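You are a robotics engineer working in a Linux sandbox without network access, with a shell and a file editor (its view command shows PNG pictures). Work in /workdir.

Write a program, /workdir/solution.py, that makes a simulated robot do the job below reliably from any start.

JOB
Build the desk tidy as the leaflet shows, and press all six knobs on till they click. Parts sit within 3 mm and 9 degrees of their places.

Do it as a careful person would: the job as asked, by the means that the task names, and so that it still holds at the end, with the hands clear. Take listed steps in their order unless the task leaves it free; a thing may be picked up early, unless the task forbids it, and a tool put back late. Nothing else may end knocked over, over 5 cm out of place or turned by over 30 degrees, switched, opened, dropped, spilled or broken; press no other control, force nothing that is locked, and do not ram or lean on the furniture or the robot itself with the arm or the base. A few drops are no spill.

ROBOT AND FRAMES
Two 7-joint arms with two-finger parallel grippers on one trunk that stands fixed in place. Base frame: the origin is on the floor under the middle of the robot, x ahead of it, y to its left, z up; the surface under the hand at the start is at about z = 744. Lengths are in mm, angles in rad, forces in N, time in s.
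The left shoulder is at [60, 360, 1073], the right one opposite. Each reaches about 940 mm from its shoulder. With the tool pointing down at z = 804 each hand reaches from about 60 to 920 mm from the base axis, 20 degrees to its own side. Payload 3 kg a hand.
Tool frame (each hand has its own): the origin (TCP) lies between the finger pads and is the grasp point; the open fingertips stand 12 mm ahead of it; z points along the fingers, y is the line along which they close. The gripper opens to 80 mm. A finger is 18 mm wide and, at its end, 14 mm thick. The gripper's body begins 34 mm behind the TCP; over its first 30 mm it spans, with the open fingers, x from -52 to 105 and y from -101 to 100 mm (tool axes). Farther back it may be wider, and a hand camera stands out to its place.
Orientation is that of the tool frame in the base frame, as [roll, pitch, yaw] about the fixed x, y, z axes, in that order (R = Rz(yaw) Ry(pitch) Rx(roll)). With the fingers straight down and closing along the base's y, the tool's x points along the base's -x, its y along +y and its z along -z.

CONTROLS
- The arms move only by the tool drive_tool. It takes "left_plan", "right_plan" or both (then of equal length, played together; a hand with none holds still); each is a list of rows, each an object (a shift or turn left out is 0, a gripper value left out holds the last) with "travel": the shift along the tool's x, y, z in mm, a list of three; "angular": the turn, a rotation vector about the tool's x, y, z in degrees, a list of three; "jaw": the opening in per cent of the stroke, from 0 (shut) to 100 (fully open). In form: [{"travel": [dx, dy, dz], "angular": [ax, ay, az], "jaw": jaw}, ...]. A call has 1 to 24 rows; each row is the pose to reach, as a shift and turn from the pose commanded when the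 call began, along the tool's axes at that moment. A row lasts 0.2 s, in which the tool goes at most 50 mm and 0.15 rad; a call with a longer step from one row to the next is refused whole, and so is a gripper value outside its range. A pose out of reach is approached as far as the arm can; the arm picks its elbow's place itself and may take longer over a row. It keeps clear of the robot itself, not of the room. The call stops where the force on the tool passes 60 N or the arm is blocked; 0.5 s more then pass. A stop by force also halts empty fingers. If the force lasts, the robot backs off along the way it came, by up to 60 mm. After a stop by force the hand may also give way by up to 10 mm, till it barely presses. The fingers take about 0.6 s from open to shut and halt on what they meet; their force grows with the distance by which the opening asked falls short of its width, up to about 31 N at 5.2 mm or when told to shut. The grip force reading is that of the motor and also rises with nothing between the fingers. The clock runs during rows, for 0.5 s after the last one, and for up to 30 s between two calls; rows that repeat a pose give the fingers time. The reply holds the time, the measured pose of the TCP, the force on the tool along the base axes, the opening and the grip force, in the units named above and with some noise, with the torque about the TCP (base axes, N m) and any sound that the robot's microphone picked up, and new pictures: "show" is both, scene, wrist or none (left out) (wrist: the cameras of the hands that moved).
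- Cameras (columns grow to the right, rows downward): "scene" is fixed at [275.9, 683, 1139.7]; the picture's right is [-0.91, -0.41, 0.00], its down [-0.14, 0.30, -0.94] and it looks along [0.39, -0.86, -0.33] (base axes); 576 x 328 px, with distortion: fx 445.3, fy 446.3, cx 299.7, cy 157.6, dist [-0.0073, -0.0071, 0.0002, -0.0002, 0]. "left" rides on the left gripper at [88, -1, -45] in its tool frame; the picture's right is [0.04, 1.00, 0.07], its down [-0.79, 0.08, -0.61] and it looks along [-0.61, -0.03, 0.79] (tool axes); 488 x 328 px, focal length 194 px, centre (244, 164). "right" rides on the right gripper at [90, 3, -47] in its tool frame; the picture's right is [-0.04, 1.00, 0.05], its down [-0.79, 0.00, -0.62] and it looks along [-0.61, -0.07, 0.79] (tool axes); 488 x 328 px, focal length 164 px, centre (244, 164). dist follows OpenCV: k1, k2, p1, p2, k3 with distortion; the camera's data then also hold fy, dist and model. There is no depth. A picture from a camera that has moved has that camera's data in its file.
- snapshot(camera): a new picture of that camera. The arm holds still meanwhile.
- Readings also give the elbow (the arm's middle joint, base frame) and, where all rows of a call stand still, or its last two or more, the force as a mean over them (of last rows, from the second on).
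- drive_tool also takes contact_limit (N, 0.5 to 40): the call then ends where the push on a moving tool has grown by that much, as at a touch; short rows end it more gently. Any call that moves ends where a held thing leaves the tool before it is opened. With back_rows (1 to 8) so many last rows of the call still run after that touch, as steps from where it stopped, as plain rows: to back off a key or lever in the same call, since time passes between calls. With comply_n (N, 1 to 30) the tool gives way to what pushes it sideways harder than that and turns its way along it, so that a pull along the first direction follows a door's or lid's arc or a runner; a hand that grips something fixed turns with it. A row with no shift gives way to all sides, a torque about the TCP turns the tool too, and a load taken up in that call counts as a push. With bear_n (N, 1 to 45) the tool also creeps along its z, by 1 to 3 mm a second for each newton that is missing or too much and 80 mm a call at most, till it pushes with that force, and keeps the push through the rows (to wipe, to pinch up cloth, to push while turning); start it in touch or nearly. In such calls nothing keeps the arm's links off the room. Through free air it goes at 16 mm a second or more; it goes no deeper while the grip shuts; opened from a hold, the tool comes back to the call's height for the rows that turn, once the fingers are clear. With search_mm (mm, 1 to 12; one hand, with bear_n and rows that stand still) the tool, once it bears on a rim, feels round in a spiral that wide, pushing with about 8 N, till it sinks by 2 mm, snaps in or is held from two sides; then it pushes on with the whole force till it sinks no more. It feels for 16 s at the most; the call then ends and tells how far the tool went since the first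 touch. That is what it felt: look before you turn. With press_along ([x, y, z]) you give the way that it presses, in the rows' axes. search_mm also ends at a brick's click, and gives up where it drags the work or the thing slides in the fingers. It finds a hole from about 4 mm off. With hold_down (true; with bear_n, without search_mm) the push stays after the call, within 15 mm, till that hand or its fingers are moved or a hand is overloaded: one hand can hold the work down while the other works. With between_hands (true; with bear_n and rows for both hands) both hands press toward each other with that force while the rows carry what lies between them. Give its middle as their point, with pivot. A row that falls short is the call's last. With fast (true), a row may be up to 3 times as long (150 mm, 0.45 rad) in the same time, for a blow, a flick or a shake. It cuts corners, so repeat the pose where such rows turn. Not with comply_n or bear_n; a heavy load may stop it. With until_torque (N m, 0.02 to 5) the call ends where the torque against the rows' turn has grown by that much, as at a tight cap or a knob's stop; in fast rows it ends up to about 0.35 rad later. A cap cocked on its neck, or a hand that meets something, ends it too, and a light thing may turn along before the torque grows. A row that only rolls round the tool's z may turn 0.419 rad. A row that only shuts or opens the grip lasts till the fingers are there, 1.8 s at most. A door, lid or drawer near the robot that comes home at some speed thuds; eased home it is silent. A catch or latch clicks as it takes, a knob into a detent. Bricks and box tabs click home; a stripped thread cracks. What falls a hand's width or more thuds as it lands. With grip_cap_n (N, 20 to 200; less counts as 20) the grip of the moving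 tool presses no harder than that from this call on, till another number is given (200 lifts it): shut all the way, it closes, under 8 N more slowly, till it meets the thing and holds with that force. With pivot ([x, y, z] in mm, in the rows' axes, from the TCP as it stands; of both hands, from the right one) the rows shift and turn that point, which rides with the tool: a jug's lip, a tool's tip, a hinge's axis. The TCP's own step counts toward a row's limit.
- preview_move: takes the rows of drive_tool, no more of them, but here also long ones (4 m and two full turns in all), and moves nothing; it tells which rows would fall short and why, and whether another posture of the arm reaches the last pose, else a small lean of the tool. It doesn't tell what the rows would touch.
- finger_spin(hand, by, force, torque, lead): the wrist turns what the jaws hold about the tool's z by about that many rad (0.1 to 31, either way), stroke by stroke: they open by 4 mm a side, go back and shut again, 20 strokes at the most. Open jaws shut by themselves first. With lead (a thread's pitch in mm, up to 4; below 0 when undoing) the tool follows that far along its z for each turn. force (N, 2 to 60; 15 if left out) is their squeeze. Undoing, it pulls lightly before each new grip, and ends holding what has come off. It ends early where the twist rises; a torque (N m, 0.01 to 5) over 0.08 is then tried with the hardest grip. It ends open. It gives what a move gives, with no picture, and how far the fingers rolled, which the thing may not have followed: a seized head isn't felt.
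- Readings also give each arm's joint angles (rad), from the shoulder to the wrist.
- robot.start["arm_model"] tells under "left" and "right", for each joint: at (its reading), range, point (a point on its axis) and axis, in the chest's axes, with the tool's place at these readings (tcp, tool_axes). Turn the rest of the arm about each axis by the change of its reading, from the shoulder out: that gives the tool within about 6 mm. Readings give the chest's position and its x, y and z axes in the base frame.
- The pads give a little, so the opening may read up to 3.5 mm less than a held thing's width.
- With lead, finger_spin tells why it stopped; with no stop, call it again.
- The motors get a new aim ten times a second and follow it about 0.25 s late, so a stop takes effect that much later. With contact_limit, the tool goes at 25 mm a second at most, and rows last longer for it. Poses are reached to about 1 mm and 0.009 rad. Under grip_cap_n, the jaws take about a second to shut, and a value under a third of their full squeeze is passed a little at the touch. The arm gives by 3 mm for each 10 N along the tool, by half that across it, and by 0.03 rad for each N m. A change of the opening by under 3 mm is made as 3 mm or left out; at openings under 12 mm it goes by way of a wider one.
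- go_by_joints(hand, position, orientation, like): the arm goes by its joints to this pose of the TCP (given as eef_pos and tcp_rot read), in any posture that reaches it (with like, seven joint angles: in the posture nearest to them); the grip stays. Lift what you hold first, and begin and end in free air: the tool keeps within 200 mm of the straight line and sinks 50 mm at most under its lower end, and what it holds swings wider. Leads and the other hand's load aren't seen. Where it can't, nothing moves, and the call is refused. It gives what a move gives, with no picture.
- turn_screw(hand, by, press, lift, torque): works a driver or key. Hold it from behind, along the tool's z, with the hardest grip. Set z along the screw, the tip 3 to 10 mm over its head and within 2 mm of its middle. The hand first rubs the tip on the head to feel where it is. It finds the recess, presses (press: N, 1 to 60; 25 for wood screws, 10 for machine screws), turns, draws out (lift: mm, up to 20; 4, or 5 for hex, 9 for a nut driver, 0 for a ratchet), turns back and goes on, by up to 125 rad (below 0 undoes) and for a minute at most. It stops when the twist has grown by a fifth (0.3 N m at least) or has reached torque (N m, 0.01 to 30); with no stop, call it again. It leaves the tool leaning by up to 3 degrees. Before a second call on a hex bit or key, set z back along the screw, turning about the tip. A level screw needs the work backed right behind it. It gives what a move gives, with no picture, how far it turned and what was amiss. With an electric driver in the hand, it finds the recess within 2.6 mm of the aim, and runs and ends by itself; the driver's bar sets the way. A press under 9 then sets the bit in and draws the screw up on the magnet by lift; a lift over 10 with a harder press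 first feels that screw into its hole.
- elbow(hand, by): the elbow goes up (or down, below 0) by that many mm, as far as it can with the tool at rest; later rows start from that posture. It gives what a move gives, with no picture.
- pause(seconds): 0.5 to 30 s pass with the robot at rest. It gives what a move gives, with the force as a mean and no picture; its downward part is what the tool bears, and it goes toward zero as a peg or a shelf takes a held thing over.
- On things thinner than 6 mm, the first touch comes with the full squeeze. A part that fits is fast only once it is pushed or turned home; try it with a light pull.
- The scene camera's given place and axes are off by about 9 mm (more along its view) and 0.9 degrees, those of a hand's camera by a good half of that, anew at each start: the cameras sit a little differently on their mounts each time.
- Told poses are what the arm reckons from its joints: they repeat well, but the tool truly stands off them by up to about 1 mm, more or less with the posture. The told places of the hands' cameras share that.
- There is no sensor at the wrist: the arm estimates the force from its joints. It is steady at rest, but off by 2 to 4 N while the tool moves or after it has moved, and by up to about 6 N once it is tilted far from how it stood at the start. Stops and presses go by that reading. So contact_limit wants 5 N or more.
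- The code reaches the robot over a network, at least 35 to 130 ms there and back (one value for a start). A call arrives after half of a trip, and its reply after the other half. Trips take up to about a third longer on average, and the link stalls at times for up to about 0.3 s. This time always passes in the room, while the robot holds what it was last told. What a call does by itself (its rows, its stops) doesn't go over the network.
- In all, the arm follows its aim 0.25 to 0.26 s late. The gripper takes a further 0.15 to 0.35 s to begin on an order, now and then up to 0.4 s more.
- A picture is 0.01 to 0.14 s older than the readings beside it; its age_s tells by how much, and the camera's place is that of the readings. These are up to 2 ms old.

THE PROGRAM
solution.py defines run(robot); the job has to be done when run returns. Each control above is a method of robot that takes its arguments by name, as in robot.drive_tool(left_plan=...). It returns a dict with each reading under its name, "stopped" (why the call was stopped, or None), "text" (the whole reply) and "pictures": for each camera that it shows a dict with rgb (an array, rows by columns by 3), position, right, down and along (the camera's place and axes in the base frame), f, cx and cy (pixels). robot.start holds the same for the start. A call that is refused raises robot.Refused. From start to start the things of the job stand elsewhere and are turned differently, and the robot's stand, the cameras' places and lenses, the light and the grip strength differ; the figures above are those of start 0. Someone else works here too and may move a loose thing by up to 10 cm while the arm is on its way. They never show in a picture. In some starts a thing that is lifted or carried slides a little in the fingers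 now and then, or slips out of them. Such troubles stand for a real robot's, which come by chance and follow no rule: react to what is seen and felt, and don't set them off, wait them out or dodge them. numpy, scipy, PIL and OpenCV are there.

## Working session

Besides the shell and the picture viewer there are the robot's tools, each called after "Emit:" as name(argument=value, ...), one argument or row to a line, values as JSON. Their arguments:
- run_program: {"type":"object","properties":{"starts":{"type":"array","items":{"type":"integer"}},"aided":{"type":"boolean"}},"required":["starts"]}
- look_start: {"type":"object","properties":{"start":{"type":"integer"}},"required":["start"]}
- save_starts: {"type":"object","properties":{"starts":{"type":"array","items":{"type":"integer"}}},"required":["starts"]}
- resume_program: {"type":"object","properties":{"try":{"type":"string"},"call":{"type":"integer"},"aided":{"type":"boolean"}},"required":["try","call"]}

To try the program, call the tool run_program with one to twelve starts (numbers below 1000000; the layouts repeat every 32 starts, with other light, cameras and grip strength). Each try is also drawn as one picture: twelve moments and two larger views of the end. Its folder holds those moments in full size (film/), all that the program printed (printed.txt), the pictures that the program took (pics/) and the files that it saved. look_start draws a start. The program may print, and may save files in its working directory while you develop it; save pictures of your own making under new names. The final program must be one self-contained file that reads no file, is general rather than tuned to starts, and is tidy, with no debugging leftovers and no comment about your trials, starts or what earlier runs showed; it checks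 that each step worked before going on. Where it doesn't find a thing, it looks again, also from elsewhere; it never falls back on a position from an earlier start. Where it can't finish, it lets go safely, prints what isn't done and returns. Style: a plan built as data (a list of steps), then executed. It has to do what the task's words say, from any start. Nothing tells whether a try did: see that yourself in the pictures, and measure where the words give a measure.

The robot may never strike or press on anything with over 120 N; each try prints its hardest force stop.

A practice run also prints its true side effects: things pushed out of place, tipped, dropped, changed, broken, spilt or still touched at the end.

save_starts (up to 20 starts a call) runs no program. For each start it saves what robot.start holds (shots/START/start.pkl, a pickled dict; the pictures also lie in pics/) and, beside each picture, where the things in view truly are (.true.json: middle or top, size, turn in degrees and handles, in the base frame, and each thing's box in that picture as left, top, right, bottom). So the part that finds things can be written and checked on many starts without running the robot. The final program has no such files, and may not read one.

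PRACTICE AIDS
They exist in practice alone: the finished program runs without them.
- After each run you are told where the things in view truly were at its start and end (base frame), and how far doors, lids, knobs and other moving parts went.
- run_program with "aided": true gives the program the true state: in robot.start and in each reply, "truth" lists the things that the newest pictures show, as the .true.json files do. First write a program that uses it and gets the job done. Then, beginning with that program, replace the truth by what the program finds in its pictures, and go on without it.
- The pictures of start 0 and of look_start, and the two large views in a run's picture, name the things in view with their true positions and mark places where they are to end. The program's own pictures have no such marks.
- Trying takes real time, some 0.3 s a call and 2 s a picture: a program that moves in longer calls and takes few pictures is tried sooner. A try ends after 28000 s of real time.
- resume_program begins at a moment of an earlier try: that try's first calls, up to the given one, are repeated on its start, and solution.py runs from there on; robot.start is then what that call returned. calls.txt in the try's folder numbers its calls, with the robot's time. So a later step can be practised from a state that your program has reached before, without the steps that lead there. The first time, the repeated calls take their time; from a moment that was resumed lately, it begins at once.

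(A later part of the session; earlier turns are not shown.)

```bash
cd /workdir && cat src/80_build.py
```

```text
# ---------------------------------------------------------------- moving and looking

OVERVIEWS = [(540, 230, 1030), (620, 160, 1100), (470, 320, 1100)]
# Poses from which the left hand looks over its half of the kit, and at one spot: x, y, height, heading and dip.
SURVEY = [(-90, 290, 165, 60, 20), (-130, 300, 165, 0, 20), (-20, 330, 165, -50, 20), (140, 310, 165, 0, 10),
          (130, 270, 160, -150, 10), (120, 90, 150, -170, 10), (20, 70, 140, -170, 0), (20, 70, 140, -85, 0),
          (20, 70, 140, 0, 0), (20, 70, 140, 60, 0), (10, 90, 150, 55, 35), (-120, 90, 160, 0, 35),
          (-90, 130, 150, -100, 35), (110, 170, 160, -20, 5), (-40, 200, 260, 0, 10)]
CLOSE_LOOK = [(30, 0, 150, -150, 5), (0, 40, 150, -75, 10), (-40, 0, 160, 0, 10), (0, -40, 150, 60, 10),
              (50, 0, 210, 0, 10)]
# How far a thing may be from where it is expected: along its three axes in mm, and about them in rad.
ON_THE_SPOT = (2, 2, 0.1, 0.002, 0.002, 0.1)
IN_THE_SLOT = (0.25, 0.5, 0.05, 0.04, 0.001, 0.01)
IN_ITS_CORNERS = (0.5, 0.5, 0.01, 1e-4, 1e-4, 0.005)
ON_ITS_ROD = (0.5, 0.5, 0.05, 0.001, 0.001, 0.05)
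FIRM_IN_HAND = (0.5, 0.2, 0.5, 0.003, 0.01, 0.005)
SLID_IN_HAND = (2, 0.2, 2, 0.003, 0.05, 0.005)


def viewpoints(hand, frame, stations):
    for x, y, z, heading, dip in stations:
        pose = frame @ shift(x, y * SIDE[hand], z) @ turn(Z, heading * SIDE[hand]) @ turn(Y, dip) @ DOWN
        pose = within_reach(hand, pose, 700)
        if posture(hand, pose).strain < np.inf:
            yield pose


def carry(things, change):
    for thing in things:
        thing.pose = change @ thing.pose


class Mover:
    """Moves one hand at a time over the kit and keeps the scene up to date."""

    def __init__(self, robot):
        self.arms = Arms(robot)
        self.scene = self.planner = self.transfer = None
        self.hand = HANDS[0]
        self.held = self.in_hand = self.last_seen = None

    @property
    def aim(self):
        return self.arms.aim(self.hand)

    def find_kit(self):
        """Looks over the table till the kit's edges fit the pictures; returns these, its pose and its scale."""
        arms = self.arms
        overviews = [arms.look(hand) for hand in HANDS]
        for x, y, z in OVERVIEWS:
            for hand in sorted(HANDS, key=lambda hand: SIDE[hand] * arms.pose(hand)[1, 3]):
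                arms.swing(hand, shift(x, y * SIDE[hand], z) @ turn(Y, 15) @ DOWN, settle=2)
            overviews += [arms.look(hand) for hand in HANDS]
            rough, views = rough_kit(overviews), list(overviews)
            for hand in HANDS:
                arms.swing(OTHER[hand], REST[OTHER[hand]], settle=0)
                self.hand = hand
                for pose in viewpoints(hand, rough, SURVEY):
                    arms.swing(hand, pose, settle=2)
                    views.append(arms.look(hand))
            fitted = calibrate(views, rough)
            if fitted:
                return views, *fitted
        raise Impasse("the kit is not to be seen")

    def survey(self):
        """Finds the kit, calibrates the cameras on it, and locates every part."""
        views, kit, scale = self.find_kit()
        scene = self.scene = Scene(views, kit, scale)
        for view in views:
            view.move(inverse(register(view, scene.mat, scene.others())))
        fit_thing(scene.base, views, [scene.mat], IN_ITS_CORNERS)
        scene.find_racked_panels(views)
        scene.find_loose("post", views, 0.65)
        scene.find_loose("knob", views, 0.65)
        self.planner = Planner(scene, self.arms)
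        with suppress(Trouble):
            self.search(STOCK)

    def search(self, kinds, hints=()):
        """Looks for the missing parts of these kinds: first where one was last seen, then everywhere."""
        scene, views = self.scene, []
        tours = [(hand, scene.kit, SURVEY) for hand in (self.hand, OTHER[self.hand])]
        if self.last_seen is not None:
            hands = sorted(HANDS, key=lambda hand: length(SHOULDER[hand] - self.last_seen))
            tours = [(hands[0], shift(*self.last_seen[:2], scene.kit[2, 3]), CLOSE_LOOK)]
            tours += [(hand, scene.kit, SURVEY) for hand in hands]
        for (hand, frame, stations), least in zip(tours, (0.78, 0.72, 0.6)[-len(tours):]):
            if any(scene.missing(kind) for kind in kinds):
                self.use(hand)
                self.travel(self.aloft(self.aim), gap=STROKE)
                for pose in viewpoints(hand, frame, stations):
                    self.travel(self.aloft(pose))
                    views.append(self.observe())
                for view in views:
                    view.move(inverse(register(view, scene.mat, scene.others())))
                scene.forget_moved(views)
                for kind in filter(scene.missing, STOCK):
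                    scene.find_loose(kind, views, least, hints if kind in kinds else ())
        self.last_seen = None

    def lose(self, part, what_happened):
        """Forgets where the part is, so that it will be looked for."""
        self.scene.parts.remove(part)
        self.held, self.last_seen = None, part.middle
        raise Trouble(f"the {part.kind} part {what_happened}")

    def use(self, hand):
        """Makes this the working hand; the other one goes out of its way."""
        if self.arms.twisted(self.hand):
            self.travel(within_reach(self.hand, shift(z=50) @ self.aloft(self.aim), 640), settle=0)
            self.arms.untwist(self.hand)
        if hand != self.hand:
            self.travel(REST[self.hand], settle=0)
            self.hand = hand

    def drive(self, waypoints, **options):
        stopped = self.arms.drive(self.hand, waypoints, **options)
        if self.held:
            self.held.pose = self.arms.pose(self.hand) @ self.in_hand
            if self.arms.gap(self.hand) < 1.5 or stopped and "left the" in stopped:
                self.lose(self.held, "slipped out of the fingers")
        return stopped

    def rise(self, height, step=ROW_TRAVEL, settle=0):
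        self.drive([within_reach(self.hand, shift(z=height) @ self.aim, FULL_STRETCH + 2)], step=step, settle=settle)

    def load(self, gap=None):
        """The boxes of the working hand and of what it holds, in the tool's frame."""
        boxes = hand_boxes(gap or self.arms.gap(self.hand))
        return np.vstack([boxes, moved_boxes(self.in_hand, self.held.shape.boxes)]) if self.held else boxes

    def aloft(self, tool, headroom=HEADROOM):
        return self.planner.aloft(self.hand, tool, self.load(), headroom)

    def travel(self, goal, gap=None, settle=2):
        stopped = self.drive(self.planner.path(self.hand, goal, self.load(gap)), settle=settle)
        if stopped:
            raise Trouble(f"the arm stopped on its way ({stopped})")
        if gap is not None:
            self.arms.set_gap(self.hand, gap)

    def observe(self, tidy=False):
        """A picture from the working hand, which tells exactly where that hand, the mat and, if asked, the tidy are."""
        scene, view = self.scene, self.arms.look(self.hand)
        stations = [self.transfer.start, self.transfer.end] if self.transfer else []
        carry(scene.on_mat(self.held) + stations, register(view, scene.mat, scene.others()))
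        self.arms.set_pose(self.hand, view.tool)
        if self.held:
            self.held.pose = view.tool @ self.in_hand
        if tidy:
            before = scene.base.pose
            fit_thing(scene.base, [view], scene.others(), IN_ITS_CORNERS)
            seats = [station for station in stations if station.final]
            carry(scene.built_in() + seats, scene.base.pose @ inverse(before))
        return view

    def refit(self, part, view, sigmas=ON_THE_SPOT):
        """Corrects the part's pose by the view; a panel in a rack may lean either way."""
        slot = self.scene.slot_of(part.pose) if part.kind in PANEL_OUTLINES else None
        if slot is None:
            return fit_thing(part, [view], self.scene.others(), sigmas, frame=shift(*part.position))
        leans = [slot @ turn(X, lean) for lean in (0, 2.5, -2.5)]
        return fit_from(leans, part, [view], self.scene.others(), IN_THE_SLOT)


# ---------------------------------------------------------------- doing the steps

ATTEMPTS = 24
PROBES = [(0, 0), (-0.8, 0), (0.8, 0), (0, 0.8), (0, -0.8), (-1.6, 0), (1.6, 0)]
PANEL_PROBES = [(0, 0), (0, 0.7), (0, -0.7)]
SLIPS = sorted(itertools.product((-5, 0, 5), (-5, 0, 5, 10, 15), range(-48, 49, 6)), key=length)
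FULL_PRESS, LIGHT_PRESS = 47.0, 12.0
TOLERANCE = 3.0


class Builder(Mover):
    """Carries out the plan's steps and checks each of them."""

    def __init__(self, robot):
        super().__init__(robot)
        self.misses = self.dead_ends = self.clicks_due = 0

    def grasp_pose(self):
        """The tool's pose for taking the transfer's part, after a look at that."""
        part, start = self.transfer.part, self.transfer.start
        fit = self.refit(part, self.observe())
        if fit.count > 12 and fit.agreement < 0.55:
            self.lose(part, "is not where it was")
        start.pose = self.scene.as_gripped(part)
        return start.pose @ self.transfer.take

    def pick(self):
        """Takes the transfer's part after a close look at it, and lifts it."""
        transfer = self.transfer
        part, start, width = transfer.part, transfer.start, transfer.grip.width
        self.use(transfer.hand)
        self.travel(self.aloft(shift(-55 * (start.depth > 0), 0, 40) @ start.pose @ transfer.take), width + start.play)
        if self.drive(self.planner.path(self.hand, shift(z=start.rise) @ self.grasp_pose(), self.load()), settle=2):
            self.lose(part, "cannot be reached: the hand met something")
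        tool = self.grasp_pose()
        self.planner.failed_grips.append(transfer.grip)
        self.drive([shift(z=-transfer.grip.grope) @ tool], step=2 if transfer.grip.grope else 5, contact_limit=8)
        if self.arms.pose(self.hand)[2, 3] - tool[2, 3] > TOLERANCE:
            self.lose(part, "cannot be reached: the fingers met something")
        gap = self.arms.set_gap(self.hand, 0)
        if abs(gap - width + 1) > 2:
            self.arms.set_gap(self.hand, max(gap, width) + start.play)
            self.lose(part, f"is not in the fingers, which closed to {gap:.1f} mm")
        self.held, self.in_hand = part, clamped(part, inverse(self.arms.pose(self.hand)) @ start.pose)
        self.planner.failed_grips.pop()
        self.misses = 0
        self.rise(16, step=6)

    def find_in_hand(self, views):
        """Fits the held part wherever it may have slid or swung to between the fingers."""
        tool = views[0].tool
        guesses = [tool @ shift(x, 0, z) @ turn(Y, angle) @ self.in_hand for x, z, angle in SLIPS]
        return fit_from(guesses, self.held, views, self.scene.others(), SLID_IN_HAND, tool, enough=0.93)

    def check_hold(self, view):
        """Measures how the part sits in the fingers."""
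        fit = fit_thing(self.held, [view], self.scene.others(), FIRM_IN_HAND, frame=view.tool)
        seen = self.held.pose
        if fit.agreement < 0.85:
            slid = self.find_in_hand([view])
            gain = slid.agreement * slid.count - fit.agreement * fit.count
            if slid.agreement > 0.88 and gain > 7 and length(self.held.position - seen[:3, 3]) > 3:
                raise Trouble("it has slid in the fingers")
        self.held.pose, self.in_hand = seen, inverse(view.tool) @ seen

    def inspect(self):
        """Shows the held part to the other hand's camera and measures how it sits in the fingers."""
        arms, idle = self.arms, OTHER[self.hand]
        self.travel(shift(430, -40 * SIDE[idle], 1010) @ DOWN)
        facing = shift(430, 150 * SIDE[idle], 1010) @ turn(Z, -90 * SIDE[idle]) @ turn(Y, -30) @ DOWN
        arms.swing(idle, facing, gap=STROKE, settle=2)
        views = [arms.look(self.hand), arms.look(idle)]
        arms.swing(idle, REST[idle])
        if self.find_in_hand(views).agreement > 0.5:
            self.in_hand = inverse(views[0].tool) @ self.held.pose

    def foot(self, pose):
        """The middle of the held part's lower end, were the part at this pose."""
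        return np.r_[pose[:2, 3], lowest(moved_boxes(pose, self.held.shape.boxes))]

    def steer(self, goal, heights):
        """Sinks the held part to these heights over the goal, centring its foot; returns how far that is off."""
        for height in heights:
            miss = self.foot(goal) + height * Z - self.foot(self.held.pose)
            if self.drive([shift(*miss * (0.8, 0.8, 1)) @ self.aim], step=5, settle=0, contact_limit=8):
                break
        return length((self.foot(goal) - self.foot(self.held.pose))[:2])

    def lower(self, goal, height, force, step=5):
        """Sinks the held part to this height over the goal or till it meets something; returns what is missing."""
        self.drive([shift(z=goal[2, 3] + height - self.held.position[2]) @ self.aim],
                   step=step, settle=0, contact_limit=force)
        return self.held.position[2] - goal[2, 3] - height

    def between_grooves(self, seat, view):
        """A panel's seat, moved to where the grooves of its two posts truly are."""
        mouths = []
        for side in (-1, 1):
            rod = moved(seat, (side * self.scene.scale * PITCH / 2, 0, 0))
            post = min(self.scene.built_in("post"), key=lambda post: length(post.position - rod))
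            self.refit(post, view, ON_ITS_ROD)
            axes = np.r_[post.pose[:3, :2].T, -post.pose[:3, :2].T]
            mouths.append(post.position + 9 * axes[np.argmin(side * axes @ seat[:3, 0])])
        (x0, y0, _), (x1, y1, _) = moved(inverse(seat), mouths)
        return seat @ shift((x0 + x1) / 2, (y0 + y1) / 2) @ turn(Z, np.degrees((y1 - y0) / (x1 - x0)))

    def line_up(self, station, attitude):
        """Looks at the held part and its seat, turns the part to match, and returns the seat."""
        view = self.observe(station.final)
        self.check_hold(view)
        seat = station.pose @ attitude
        if station.final and self.held.kind in GROOVED:
            seat = self.between_grooves(seat, view)
        twist = np.r_[0, 0, 0, difference(seat, self.held.pose)[3:]]
        if length(twist) > 0.012:
            self.drive([nudged(self.aim, twist)])
        return seat

    def enter(self, seat, depth):
        """Feels for the opening that lies this high over the seat. A miss may swing a panel in the fingers."""
        probes, step = (PANEL_PROBES, 1) if self.held.kind in PANEL_OUTLINES else (PROBES, 2)
        for offset in probes:
            if self.steer(seat @ shift(*offset), depth + np.array([7, 4.5, 3, 1.5])) > TOLERANCE:
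                raise Trouble("it cannot be brought over its place")
            if not depth or self.lower(seat, max(depth - 18, depth / 2), 6, step) < 1.5:
                return
        self.misses += 1
        raise Trouble("it does not go in")

    def put(self):
        """Brings the held part over the transfer's end, feeds it in, and returns its pose there."""
        station, tool = self.transfer.end, self.transfer.leave
        attitude = min(symmetries(self.held.kind), key=lambda same: length(difference(same, tool @ self.in_hand)[3:]))
        drop = length((tool @ inverse(self.transfer.grip.tool))[:3, 3])
        self.travel(self.aloft(station.pose @ attitude @ inverse(self.in_hand), self.scene.scale * ROD_TIP + 11))
        seat = self.line_up(station, attitude)
        if self.held.position[2] - seat[2, 3] > station.depth + 30:
            self.steer(seat, (self.held.position[2] - seat[2, 3] - 10, station.rise))
            seat = self.line_up(station, attitude)
        self.enter(seat, station.depth)
        if self.lower(seat, drop - 1, 8) > 6 and self.lower(seat, drop - 1, 16) > 18:
            self.rise(seat[2, 3] + station.depth - self.held.position[2], step=8)
            self.misses += 1
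            raise Trouble("it jams on its way down")
        return seat

    def let_go(self, pose):
        """Opens the fingers on the held part, which is to come to rest at this pose, and rises off it."""
        self.arms.set_gap(self.hand, self.arms.gap(self.hand) + self.transfer.end.play)
        self.held.pose, self.held = pose, None
        self.rise(20, step=10)

    def hand_over(self):
        """Passes the held panel to the other hand, which takes it by its faces."""
        arms, part, giver, meeting = self.arms, self.held, self.hand, self.transfer.end
        self.travel(meeting.pose @ self.transfer.leave)
        self.check_hold(arms.look(giver))
        taker, grip = meeting.taker, self.planner.plain_grip(part)
        tool = min((part.pose @ same for same in symmetries(part.kind)),
                   key=lambda pose: length(difference(pose, meeting.pose)[3:])) @ grip.tool
        arms.set_pose(taker, arms.told_pose(taker))
        stopped = (arms.swing(taker, tool @ shift(z=-70), gap=24)
                   or arms.drive(taker, [tool], step=5, contact_limit=10))
        if stopped or abs(arms.set_gap(taker, 0) - grip.width) > 2:
            leaving = taker
        else:
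            leaving, self.hand, self.transfer.hand = giver, taker, taker
            self.in_hand = inverse(tool) @ part.pose
        arms.set_gap(leaving, arms.gap(leaving) + 14)
        arms.drive(leaving, [arms.aim(leaving) @ shift(z=-70)], step=20)
        arms.swing(leaving, REST[leaving], settle=0)

    def replan(self, goal):
        """Measures how the held part sits in the fingers; it goes on to the goal, or aside to be taken anew."""
        transfer, planner = self.transfer, self.planner
        self.rise(15, step=6)
        self.inspect()
        onward = [goal] * (self.misses < 2)
        back = [Station(transfer.start.pose, transfer.start.depth, 6, (0, 3, 6, 12))]
        if not any(planner.reroute(transfer, self.in_hand, stations)
                   for stations in (onward, planner.stopovers(self.held), back)):
            raise Trouble("there is no place to leave it")

    @property
    def clicked(self):
        return self.arms.clicks >= self.clicks_due

    def push(self, force):
        """Pushes down harder and harder, till a click is heard or this force is reached, then just bears on."""
        start, unloaded, clicks = self.aim, self.arms.force(self.hand), self.arms.clicks
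        while self.arms.clicks <= clicks and start[2, 3] - self.aim[2, 3] < 45:
            felt = self.arms.force(self.hand) - unloaded
            deeper = shift(*0.1 * felt[:2], -np.clip((force + 4 - felt[2]) / 4, 1, 6))
            if felt[2] > force or self.drive([deeper @ self.aim]):
                break
        self.drive([shift(z=self.arms.pose(self.hand)[2, 3] - start[2, 3] - 3.5) @ start], step=5)

    def touch(self, hand, tool):
        """Sets the tips of the shut fingers down, at about this pose."""
        self.use(hand)
        self.travel(self.aloft(shift(z=15) @ tool), gap=0)
        self.observe()
        self.drive(self.planner.descent(hand, shift(z=-6) @ tool), step=4, settle=0, contact_limit=8)

    def press_top(self, part, force):
        top = np.r_[part.position[:2], (part.boxes[:, 0] + extents(part.boxes))[:3, 2].min()]
        cost, hand, tool = self.planner.touch(part, top)
        if cost == np.inf:
            raise Trouble("no hand gets at its top")
        self.touch(hand, tool)
        self.push(force)
        self.rise(25)

    def draw_out(self, part):
        """Draws a part that lies awkwardly along under the fingertips, if they get at it."""
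        stroke = not self.planner.slot_depth(part, part.pose) and self.planner.rake(part)
        if stroke:
            hand, tool, way = stroke
            self.planner.strokes.append((part.middle, way))
            self.touch(hand, tool)
            self.drive([shift(*way) @ self.aim], step=4, bear_n=6, press_along=(-Z @ tool[:3, :3]).tolist())
            self.rise(25, settle=2)
            part.pose = shift(*way) @ part.pose
            self.lose(part, "had to be drawn into the open")

    def look_at_seat(self, part, seat):
        """Looks from the side at a part that was put on its seat, and measures how it sits."""
        above = self.aloft(shift(z=20) @ self.aim)
        if part.kind in PANEL_OUTLINES:
            turned = (within_reach(self.hand, nudged(above, np.r_[0, 0, 0, angle * Z])) for angle in (-1, 1))
            above = self.aloft(min(turned, key=lambda pose: (posture(self.hand, pose).strain, pose[0, 0])))
        self.travel(above)
        sigmas = (0.5, 0.5, 1.5, 0.005, 0.005, 0.1 if part.kind == "post" else 0.01)
        fit = fit_from([shift(z=height) @ seat for height in range(0, 22, 3)], part, [self.observe(tidy=True)],
                       self.scene.others(), sigmas, enough=0.6)
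        if fit.count < 8:
            part.pose = seat
        elif fit.agreement < 0.6:
            self.lose(part, "is not on its seat")

    def press_home(self, part, seat):
        """Presses a knob that has not clicked, or another part that stands proud, and checks the result."""
        part.built_in = True
        if part.kind == "knob":
            for knob in sorted([part] + self.scene.built_in("knob"), key=lambda knob: knob is not part):
                if not self.clicked:
                    self.press_top(knob, FULL_PRESS)
            part.built_in = self.clicked
        elif part.position[2] - seat[2, 3] > 2:
            self.press_top(part, LIGHT_PRESS)
            self.look_at_seat(part, seat)
            part.built_in = part.position[2] - seat[2, 3] < TOLERANCE
        if not part.built_in:
            raise Trouble("it does not go home")

    def build_in(self):
        """Puts the held part on its seat, presses it home and checks that it sits there."""
        part, self.clicks_due = self.held, self.arms.clicks + 1
        seat = self.put()
        if part.kind == "knob" and not self.clicked:
            self.push(FULL_PRESS)
        self.let_go(seat)
        if part.kind != "knob" or not self.clicked:
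            self.look_at_seat(part, seat)
        self.press_home(part, seat)

    def station(self, step):
        scene = self.scene
        seat = scene.base.pose @ inverse(scene.kit) @ scene.place(*step.seat, step.heading)
        drops = {"knob": (0,), "purple": (0, 3)}.get(step.kind, (0, 5, 10))
        return Station(seat, scene.scale * step.depth, 6, drops, final=True)

    def fallen_in(self, step):
        """A loose part that stands on this step's seat, with the pose in which it would be home, or None."""
        seat = self.station(step).pose
        for part, same in itertools.product(self.scene.loose(step.kind), symmetries(step.kind)):
            if (abs(difference(part.pose, seat @ same)) < (TOLERANCE, TOLERANCE, 15, 0.15, 0.15, 0.15)).all():
                return part, seat @ same
        return None

    def fetch(self, step):
        """Picks up a part for this step, or first draws out one that lies awkwardly or is about to be shut off."""
        planner, goal, transfer = self.planner, self.station(step), None
        parts = sorted(self.scene.loose(step.kind), key=planner.urgency)
        if not parts:
            raise Impasse("no part for it is to be seen")
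        if planner.urgency(parts[0]) < 150 and abs(parts[0].pose[2, 2]) < 0.7 and len(planner.strokes) < 4:
            transfer = planner.choose(parts[:1], goal)
            if not transfer or transfer.cost > 1.4 * HARD_COST:
                self.draw_out(parts[0])
        transfer = self.transfer = transfer or planner.choose(parts, goal)
        if not transfer:
            for part in parts:
                self.draw_out(part)
            self.dead_ends += 1
            if self.dead_ends > 3:
                raise Impasse("no hand gets at a part for it")
            self.lose(parts[0], "lies where no hand gets at it")
        if transfer.cost > HARD_COST and transfer.grip.grope and len(planner.strokes) < 4:
            self.draw_out(transfer.part)
        self.pick()

    def advance(self, step):
        """Moves a part for this step onto its seat, or toward it; returns whether it has arrived."""
        if self.last_seen is not None or not self.scene.loose(step.kind):
            self.search([step.kind], [self.station(step).pose])
            if self.fallen_in(step):
                self.press_home(*self.fallen_in(step))
                return True
        if self.held:
            self.replan(self.station(step))
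        else:
            self.fetch(step)
        if self.transfer.end.final:
            self.build_in()
        elif self.transfer.end.taker:
            self.hand_over()
        else:
            self.let_go(self.put())
        return self.transfer.end.final

    def do(self, step):
        self.dead_ends, self.clicks_due = 0, self.arms.clicks + 1
        self.planner.failed_grips, self.planner.strokes = [], []
        for _ in range(ATTEMPTS):
            try:
                if self.advance(step):
                    return
            except Trouble as trouble:
                print(f"{step.name}: {trouble}")
        raise Impasse("it failed too often")

    def withdraw(self):
        """Sets down what is still held where it was taken, and takes the hands clear."""
        if self.held:
            tool = self.transfer.start.pose @ self.transfer.take
            with suppress(Trouble):
                self.travel(self.aloft(tool))
                self.drive([tool], step=5, contact_limit=8)
                self.let_go(self.held.pose)
        if self.planner:
            with suppress(Trouble):
                self.use(OTHER[self.hand])
        else:
            self.arms.swing(self.hand, REST[self.hand])
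```

```bash
cd /workdir && cat src/60_plan.py src/70_steps.py src/99_run.py
```

```text
# ---------------------------------------------------------------- choosing grips and ways

HEADROOM, STROKE_LENGTH = 128.0, 50.0
MEETING_POINT = (430.0, 0.0, 1000.0)
STOPOVER_COST, EASY_COST, HARD_COST = 4.0, 9.0, 27.0


@dataclass(eq=False)
class Grip:
    """The tool's pose in a part's frame, and the part's width between the fingers.

    The fingers feel for the ground under the part as far as `grope` below that pose.
    """
    tool: np.ndarray
    width: float
    cost: float
    grope: float = 0.0


@dataclass(eq=False)
class Station:
    """A pose in which a part is taken or left.

    The part sits `depth` deep in what holds it there, the fingers open by `play` more than
    the part's width, and the part may be let go as high above the pose as one of `drops`.
    At a station in the air, the hand `taker` takes the part over.
    """
    pose: np.ndarray
    depth: float = 0.0
    play: float = 12.0
    drops: tuple = (0.0,)
    taken: bool = False
    final: bool = False
    taker: str = None

    @property
    def rise(self):
        return max(self.depth + 12, 22)


@dataclass(eq=False)
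class Transfer:
    """One hand's move of a part, with the tool's poses in the frames of both stations."""
    part: Thing
    hand: str
    grip: Grip
    start: Station
    take: np.ndarray
    end: Station
    leave: np.ndarray
    cost: float


def symmetries(kind):
    if kind == "post":
        return [turn(X, flip) @ turn(Z, a) for flip in (0, 180) for a in range(0, 360, 90)]
    return [turn(Z, a) for a in range(0, 360, {"knob": 15, "touch": 15, "yellow": 360}.get(kind, 180))]


def tilted(x, z, tilt, heading=0):
    """A pose of the tool that points down a part's z, but for a tilt about the closing line."""
    return shift(x, 0, z) @ turn(Z, heading) @ turn(Y, tilt) @ DOWN


def fingertip(tilt):
    """How far the fingers of a tilted tool reach below the TCP."""
    return 12 * abs(np.cos(np.radians(tilt))) + 9 * abs(np.sin(np.radians(tilt)))


def touch_grips():
    for tilt in range(-60, 61, 10):
        yield Grip(tilted(0, 0, tilt) @ shift(8 * np.sign(tilt), 0, -12), 0.0, abs(tilt) / 10)


def post_grips(scale):
    for depth, tilt, back in itertools.product((1, 7, 13, 20, 36), (*range(-120, 121, 10), -74, 74), (0, 6, 10)):
        if abs(tilt) >= 5 * back and (depth > 1 or not back):
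            yield Grip(tilted(0, scale * POST_LENGTH / 2 - depth, tilt) @ shift(z=-back), scale * POST_WIDTH,
                       abs(tilt) / (40 if depth > 1 else 25) + abs(depth - 7) / 25 + back ** 2 / 60)
    for tilt, bite in itertools.product((-90, 90), (4, 9)):
        yield Grip(tilted(0, 0, tilt) @ shift(z=bite - 12 - scale * POST_WIDTH / 2), scale * POST_WIDTH, 20 / bite)


def knob_grips(scale):
    for tilt in range(-165, 166, 15):
        raised = np.sign(91 - abs(tilt)) * (fingertip(tilt) + 1.5 - scale * KNOB_HEIGHT / 2)
        yield Grip(tilted(0, raised, tilt), scale * KNOB_WIDTH, abs(tilt) / 30)
        yield Grip(tilted(0, 0, tilt) @ shift(z=-6), scale * KNOB_WIDTH, 1 + abs(tilt) / 60)


def panel_grips(kind, scale):
    """By the faces, with the whole pads or with their tips; or, for a lying panel, by the side edges."""
    ring = scale * np.array(PANEL_OUTLINES[kind], float)
    top, thickness = ring[ring[:, 1] > 20][::-1], scale * PANEL_THICKNESS
    for heading in (0, 180) if kind == "yellow" else (0,):
        for x, tilt in itertools.product((0, -12, 12), range(-40, 41, 10)):
            heels = moved(tilted(x, 0, tilt, heading), [(-9, 0, -6), (9, 0, -6)])
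            covered, rim = min(np.interp(heels[:, 0], *top.T) - heels[:, 2]), np.interp(x, *top.T)
            for z, cost in ((covered, 0), (rim, 1.5)):
                yield Grip(tilted(x, z, tilt, heading), thickness, cost + abs(tilt) / 30 + abs(x) / 20)
        for z, face, tilt in itertools.product((ring[3, 1] + 10, top[:, 1].min() - 8), (1, -1), range(-40, 61, 10)):
            across = turn(Z, heading) @ shift(y=face * (fingertip(tilt) + 1.4 - thickness / 2))
            behind = 12 * np.sin(np.radians(tilt)) - 9 * np.sign(tilt) * np.cos(np.radians(tilt))
            yield Grip(across @ tilted(0, z + behind, face * (90 - tilt), 90), np.ptp(ring[:, 0]),
                       2 + abs(tilt) / 10, grope=3.0)


def clamped(part, pose):
    """Where a part at this pose in the tool's frame comes to lie once the fingers have closed on it."""
    if part.kind == "knob":
        across = unit(cross(pose[:3, 2], cross(Y, pose[:3, 2])))
    else:
        nearest = abs(pose[1, :2]).argmax()
        across = pose[:3, nearest] * np.sign(pose[1, nearest])
    pose = motion((0, 0, 0), unit(cross(across, Y)) * np.radians(degrees_between(across, Y))) @ pose
    return shift(y=-pose[1, 3]) @ pose


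def crowding(tools, boxes, obstacles):
    """For each pose, a cost that grows as the hand comes near the obstacles; infinite where it may touch."""
    room = gaps(moved_boxes(tools, boxes).reshape(-1, 5, 3), obstacles, 10).reshape(len(tools), len(boxes))
    fingers, body = (part.min(1) for part in np.split(room, [2 * len(FINGER.boxes)], 1))
    return np.where((fingers > 0.8) & (body > 0.8), (4 - fingers).clip(0) / 4 + 8 / body.clip(1), np.inf)


class Planner:
    """Finds poses and paths that the arms reach and in which the hands touch nothing."""

    def __init__(self, scene, arms):
        self.scene, self.arms = scene, arms
        grips = {kind: panel_grips(kind, scene.scale) for kind in PANEL_OUTLINES}
        grips.update(post=post_grips(scene.scale), knob=knob_grips(scene.scale))
        self.grips = {kind: [grip for grip in grips[kind] if self.fits_hand(kind, grip)] for kind in grips}
        self.grips["touch"] = list(touch_grips())
        self.failed_grips, self.strokes = [], []

    def fits_hand(self, kind, grip):
        return clearance(moved_boxes(grip.tool, WRIST), self.scene.shapes[kind].boxes) > 4

    def plain_grip(self, part):
        return min(self.grips[part.kind], key=lambda grip: grip.cost)

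    def options(self, part, station, kind=None, grips=None):
        """For each hand, grip and symmetry of the part: the cost and the tool's pose at the station."""
        grips, obstacles = grips or self.grips[kind or part.kind], self.scene.obstacles(part)
        body = moved_boxes(station.pose, part.shape.boxes)
        if station.taker:
            obstacles = moved_boxes(station.pose @ self.plain_grip(part).tool, hand_boxes(30))
        obstacles = obstacles[gaps(obstacles, body, 280) < 280]
        widths, holds = np.array([grip.width for grip in grips]), np.array([grip.tool for grip in grips])
        tools = station.pose @ np.array(symmetries(kind or part.kind)) @ holds[:, None]
        tools, costs = np.array([tools, tools]), np.full((2, *tools.shape[:2]), np.inf)
        skews = (0, 6, -6, 12, -12) if station.taken and part.kind == "post" else (0,)
        for hand, tool, cost in zip(HANDS, tools, costs):
            lean = degrees_between(tool[..., :3, 2], -Z)
            effort = np.maximum(*(posture(hand, shift(z=z) @ tool).strain for z in (0, station.rise)))
            effort += np.where((lean < 72) & (hand != station.taker), np.square(lean / 50), np.inf)
            for width, skew, drop in itertools.product(set(widths), skews, station.drops):
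                untried = (widths == width)[:, None] & (effort < np.inf) & (cost == np.inf)
                raised = shift(z=drop) @ tool[untried] @ turn(Z, skew)
                extra = crowding(raised, hand_boxes(width + station.play), obstacles)
                if station.taken:
                    extra[gaps(moved_boxes(raised, BETWEEN_PADS)[:, 0], body, 0) > -2] = np.inf
                cost[untried] = effort[untried] + drop / 4 + abs(skew) / 2 + extra
                tool[untried & (cost < np.inf)] = raised[extra < np.inf]
        return costs, tools

    def free_spots(self, part, spots, count):
        """Some of the spots, well apart, that have the most room and are nearest to the robot."""
        obstacles, chosen = self.scene.obstacles(part), []
        poles = np.array([box((-1, 1), (-1, 1), (2, 80), self.scene.place(*spot)) for spot in spots])
        room = gaps(poles, obstacles[(obstacles[:, 0] + extents(obstacles))[:, 2] > lowest(poles)], 70)
        for i in np.argsort(length(poles[:, 0, :2] - (450, 0)) / 8 - room):
            if room[i] > 26 and all(length(np.subtract(spots[i], other)) > 70 for other in chosen):
                chosen.append(spots[i])
        return chosen[:count]

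    def slot_depth(self, part, pose):
        racked = part.kind in PANEL_OUTLINES and self.scene.slot_of(pose) is not None
        return self.scene.scale * (RACK_TOP - RACK_FLOOR) * racked

    def meetings(self, part):
        """Stations in the air at which one hand can take a panel from the other."""
        for taker, lean, flip in itertools.product(HANDS, (25, 45, 65), (0, 180)):
            pose = shift(*MEETING_POINT) @ turn(X, -lean * SIDE[taker]) @ turn(Z, flip)
            if part.kind in PANEL_OUTLINES and posture(taker, pose @ self.plain_grip(part).tool).strain < 1:
                yield Station(pose, taker=taker)

    def stopovers(self, part):
        """Free places where the part can be left to be taken in another way."""
        place = self.scene.place
        spots = self.free_spots(part, [(x, y, 0) for x in range(-105, 106, 21) for y in range(-290, 291, 20)], 4)
        if part.kind == "post":
            poses = [place(x, y, POST_LENGTH / 2, a) for x, y, _ in spots for a in (0, 30, 60)]
            poses += [place(x, y, POST_WIDTH / 2, a) @ turn(Y, 90) for x, y, _ in spots for a in (0, 90)]
        elif part.kind == "knob":
            poses = [place(x, y, KNOB_HEIGHT / 2) for x, y, _ in spots]
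            spots = spots[:1] + self.free_spots(part, [(x, y, RACK_TOP) for x, y in RACK_SLOTS], 3)
            poses += [place(x, y, z + KNOB_WIDTH / 2, a) @ turn(Y, 90) for x, y, z in spots for a in (90, -90)]
        else:
            headings = (90, -90) if part.kind == "yellow" else (90,)
            poses = [place(x, y, RACK_FLOOR, a) for x, y in RACK_SLOTS for a in headings]
            poses += [place(x, y, PANEL_THICKNESS / 2, a) @ turn(X, face) @ shift(z=-30)
                      for x, y, _ in spots for a in range(0, 360, 60) for face in headings]
        stops = [Station(pose, self.slot_depth(part, pose), drops=(0, 2, 4)) for pose in poses] + [*self.meetings(part)]
        others = self.scene.obstacles(part, self.scene.mat, self.scene.table)
        return [stop for stop in stops if clearance(moved_boxes(stop.pose, part.shape.boxes), others) > 12
                and (stop.depth or clearance(moved_boxes(stop.pose, part.shape.boxes), self.scene.mat.boxes) > -2)]

    def cheapest(self, part, stations, options):
        """The first transfer on the cheapest way from the first station to the last, or None."""
        grips = self.grips[part.kind]
        costs = np.array([cost.min(2) for cost, _ in options])
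        gripping = [STOPOVER_COST + grip.cost + 5 * self.failed_grips.count(grip) for grip in grips]
        legs = costs[:, None] + costs[None] + gripping
        leg = legs.min((2, 3))
        remaining = np.array([0 if stop.final else STOPOVER_COST if stop.taker else np.inf for stop in stations])
        for _ in range(2):
            remaining[1:] = np.minimum(remaining, (leg + remaining).min(1))[1:]
        total = leg[0] + remaining
        end = total.argmin()
        if total[end] == np.inf:
            return None
        h, g = np.unravel_index(legs[0, end].argmin(), costs.shape[1:])
        take, leave = (inverse(stations[i].pose) @ options[i][1][h, g, options[i][0][h, g].argmin()] for i in (0, end))
        return Transfer(part, HANDS[h], grips[g], stations[0], take, stations[end], leave, total[end] - STOPOVER_COST)

    def urgency(self, part):
        """Lower for parts near the tidy's back, which it shuts off as it grows; for panels, near its front."""
        return length(part.middle - self.scene.place(-100 if part.kind in PANEL_OUTLINES else 170, 0, 0)[:3, 3])

    def resting_place(self, part, play):
        return Station(self.scene.as_gripped(part), self.slot_depth(part, part.pose), play, (0, 1.5, 3, 5), taken=True)

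    def choose(self, parts, goal):
        """The next transfer that brings one of these parts, the first if it can, toward the goal, or None."""
        at_goal, found = self.options(parts[0], goal), []
        for play, part in itertools.product((14, 6), parts):
            start = self.resting_place(part, play)
            at_start = self.options(part, start)
            transfer = self.cheapest(part, [start, goal], [at_start, at_goal])
            if at_start[0].min() < np.inf and not (transfer and transfer.cost < EASY_COST):
                stops = self.stopovers(part)
                options = [at_start, *(self.options(part, stop) for stop in stops), at_goal]
                transfer = self.cheapest(part, [start, *stops, goal], options)
            found += [transfer] if transfer else []
            if transfer and transfer.cost < HARD_COST:
                break
        return min(found, key=lambda transfer: transfer.cost - transfer.start.play / 3, default=None)

    def reroute(self, transfer, in_hand, stations):
        """Ends the transfer at the best of these stations, as the part now sits in the hand; False if none will do."""
        grip, h = Grip(inverse(in_hand), transfer.grip.width, 0), HANDS.index(transfer.hand)
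        options = [self.options(transfer.part, station, grips=[grip]) for station in stations]
        costs = np.array([cost[h, 0] for cost, _ in options])
        if costs.min(initial=np.inf) == np.inf:
            return False
        best, same = np.unravel_index(costs.argmin(), costs.shape)
        transfer.grip, transfer.end = grip, stations[best]
        transfer.leave = inverse(transfer.end.pose) @ options[best][1][h, 0, same]
        return True

    def touch(self, part, point, way=np.zeros(3)):
        """The cost, the hand and the pose with which the shut fingers' tips rest on this point and go this way."""
        places = np.linspace(point, point + way, 1 + int(np.ceil(length(way) / 12)))
        options = [self.options(part, Station(shift(*place), play=0), "touch") for place in places]
        costs = np.max([cost for cost, _ in options], 0) + [[grip.cost] for grip in self.grips["touch"]]
        best = np.unravel_index(costs.argmin(), costs.shape)
        return costs[best], HANDS[best[0]], options[0][1][best]

    def hindrance(self, part, palm, way):
        """How hard the part scrapes along on this way, and how hemmed in and far off it and a hand on it end up."""
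        obstacles = self.scene.obstacles(part)
        obstacles = obstacles[(obstacles[:, 0] + extents(obstacles))[:, 2] > lowest(part.boxes) + 4]
        room = np.array([gaps(obstacles, moved_boxes(shift(*far), part.boxes), 30) for far in np.linspace(0, way, 7)])
        scraping = (room[0].clip(None, 0) - room).max()
        hemmed_in = 60 - room[-1].min() - clearance(moved_boxes(shift(*way), palm), obstacles)
        x, y, _ = part.middle + way
        outside = (abs(moved(inverse(self.scene.kit), part.middle + way)[:2]) - (125, 380)).clip(0).sum()
        end = self.resting_place(part, 6)
        end.pose = shift(*way) @ end.pose
        awkward = min(self.options(part, end)[0].min(), 15)
        in_vain = sum(length(part.middle - start) < 10 and degrees_between(way, tried) < 55
                      for start, tried in self.strokes)
        return (10 * scraping + 3 * hemmed_in + 2 * outside + 4 * awkward + 200 * in_vain
                + np.hypot(x - 520, y / 2) / 2 + length(way) / 5)

    def rake(self, part):
        """The hand, its pose on the part and the shift with which it draws the part into the open, or None."""
        points = [one[0] + share * one[4].max() * one[1 + one[4].argmax()] + min(one[4] / (abs(one[1:4, 2]) + 1e-6)) * Z
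                  for one in part.boxes for share in (0, -0.5, 0.5, -0.8, 0.8)]
        tools = (part.pose @ same @ grip.tool for same in symmetries(part.kind) for grip in self.grips[part.kind])
        from_above = min(tools, key=lambda tool: tool[2, 2])
        ways = [moved(turn(Z, heading), (far, 0, 0)) for heading in range(0, 360, 15) for far in (25, 50, 90, 140)]
        for way in sorted(ways, key=partial(self.hindrance, part, moved_boxes(from_above, WRIST[:1])))[:40]:
            way = unit(way) * min(length(way), STROKE_LENGTH)
            cost, hand, tool = min((self.touch(part, point, way) for point in points),
                                   key=lambda touch: touch[0] + length(touch[2][:2, 3] - part.middle[:2]) / 10)
            if cost < np.inf:
                return hand, tool, way
        return None

    def aloft(self, hand, tool, boxes, headroom=HEADROOM):
        """The nearest pose in which these boxes, in the tool's frame, pass over the kit and by the leaflet."""
        leaflet = self.scene.leaflet
        tool = shift(z=max(0, self.scene.kit[2, 3] + headroom - lowest(moved_boxes(tool, boxes)))) @ tool
        for _ in range(3):
            tool = shift(*leaflet.pose[:3, 2] * (15 - clearance(moved_boxes(tool, boxes), leaflet.boxes, 15))) @ tool
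        return within_reach(hand, tool)

    def descent(self, hand, goal, start=None):
        """Waypoints that lead down to the goal from the start, or from where the tool is."""
        height = (self.arms.aim(hand) if start is None else start)[2, 3] - goal[2, 3]
        return [within_reach(hand, shift(z=z) @ goal) for z in np.arange(15, height - 10, 35)[::-1]] + [goal]

    def path(self, hand, goal, boxes):
        """Waypoints that go up, across and down to the goal."""
        start = self.arms.aim(hand)
        first, last = self.aloft(hand, start, boxes), self.aloft(hand, goal, boxes)
        across = [self.aloft(hand, tool, boxes) for tool in sweep(hand, first, last)]
        return self.descent(hand, start, first)[-2::-1] + [first, first, *across, last] + self.descent(hand, goal, last)


# ---------------------------------------------------------------- the plan


@dataclass
class Step:
    """A part and its seat, in the kit's nominal coordinates; it enters `depth` above the seat."""
    name: str
    kind: str
    seat: tuple
    heading: float
    depth: float


BACK, FRONT = BASE_X + PITCH / 2, BASE_X - PITCH / 2
POST_TOP = BASE_TOP + POST_LENGTH
CORNERS = {"back middle": (BACK, 0), "back left": (BACK, PITCH), "back right": (BACK, -PITCH),
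           "front middle": (FRONT, 0), "front right": (FRONT, -PITCH), "front left": (FRONT, PITCH)}
PLAN = [
    *(Step(f"{name} post", "post", (x, y, BASE_TOP + POST_LENGTH / 2), 0, ROD_TIP - BASE_TOP)
      for name, (x, y) in CORNERS.items()),
    Step("left teal back panel", "teal", (BACK, PITCH / 2, BASE_TOP), 90, POST_LENGTH),
    Step("right teal back panel", "teal", (BACK, -PITCH / 2, BASE_TOP), 90, POST_LENGTH),
    Step("left yellow side panel", "yellow", (BASE_X, PITCH, BASE_TOP), 0, POST_LENGTH),
    Step("right yellow side panel", "yellow", (BASE_X, -PITCH, BASE_TOP), 0, POST_LENGTH),
    Step("purple divider", "purple", (BASE_X, -PITCH / 2, BASE_TOP - TAB), 90, TAB),
    Step("orange middle panel", "orange", (BASE_X, 0, BASE_TOP), 0, POST_LENGTH),
    Step("left pink front panel", "pink", (FRONT, PITCH / 2, BASE_TOP), 90, POST_LENGTH),
    Step("right pink front panel", "pink", (FRONT, -PITCH / 2, BASE_TOP), 90, POST_LENGTH),
    *(Step(f"{name} knob", "knob", (x, y, POST_TOP + KNOB_HEIGHT / 2), 0, ROD_TIP - POST_TOP)
      for name, (x, y) in CORNERS.items()),
]


def run(robot):
    builder, undone = Builder(robot), list(PLAN)
    try:
        builder.survey()
        for step in PLAN:
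            builder.do(step)
            undone.remove(step)
    except (Trouble, Impasse, robot.Refused) as reason:
        print(f"Stopped: {reason}. Not done: {', '.join(step.name for step in undone)}.")
    else:
        print("The desk tidy is built and all six knobs have clicked.")
    builder.withdraw()
```

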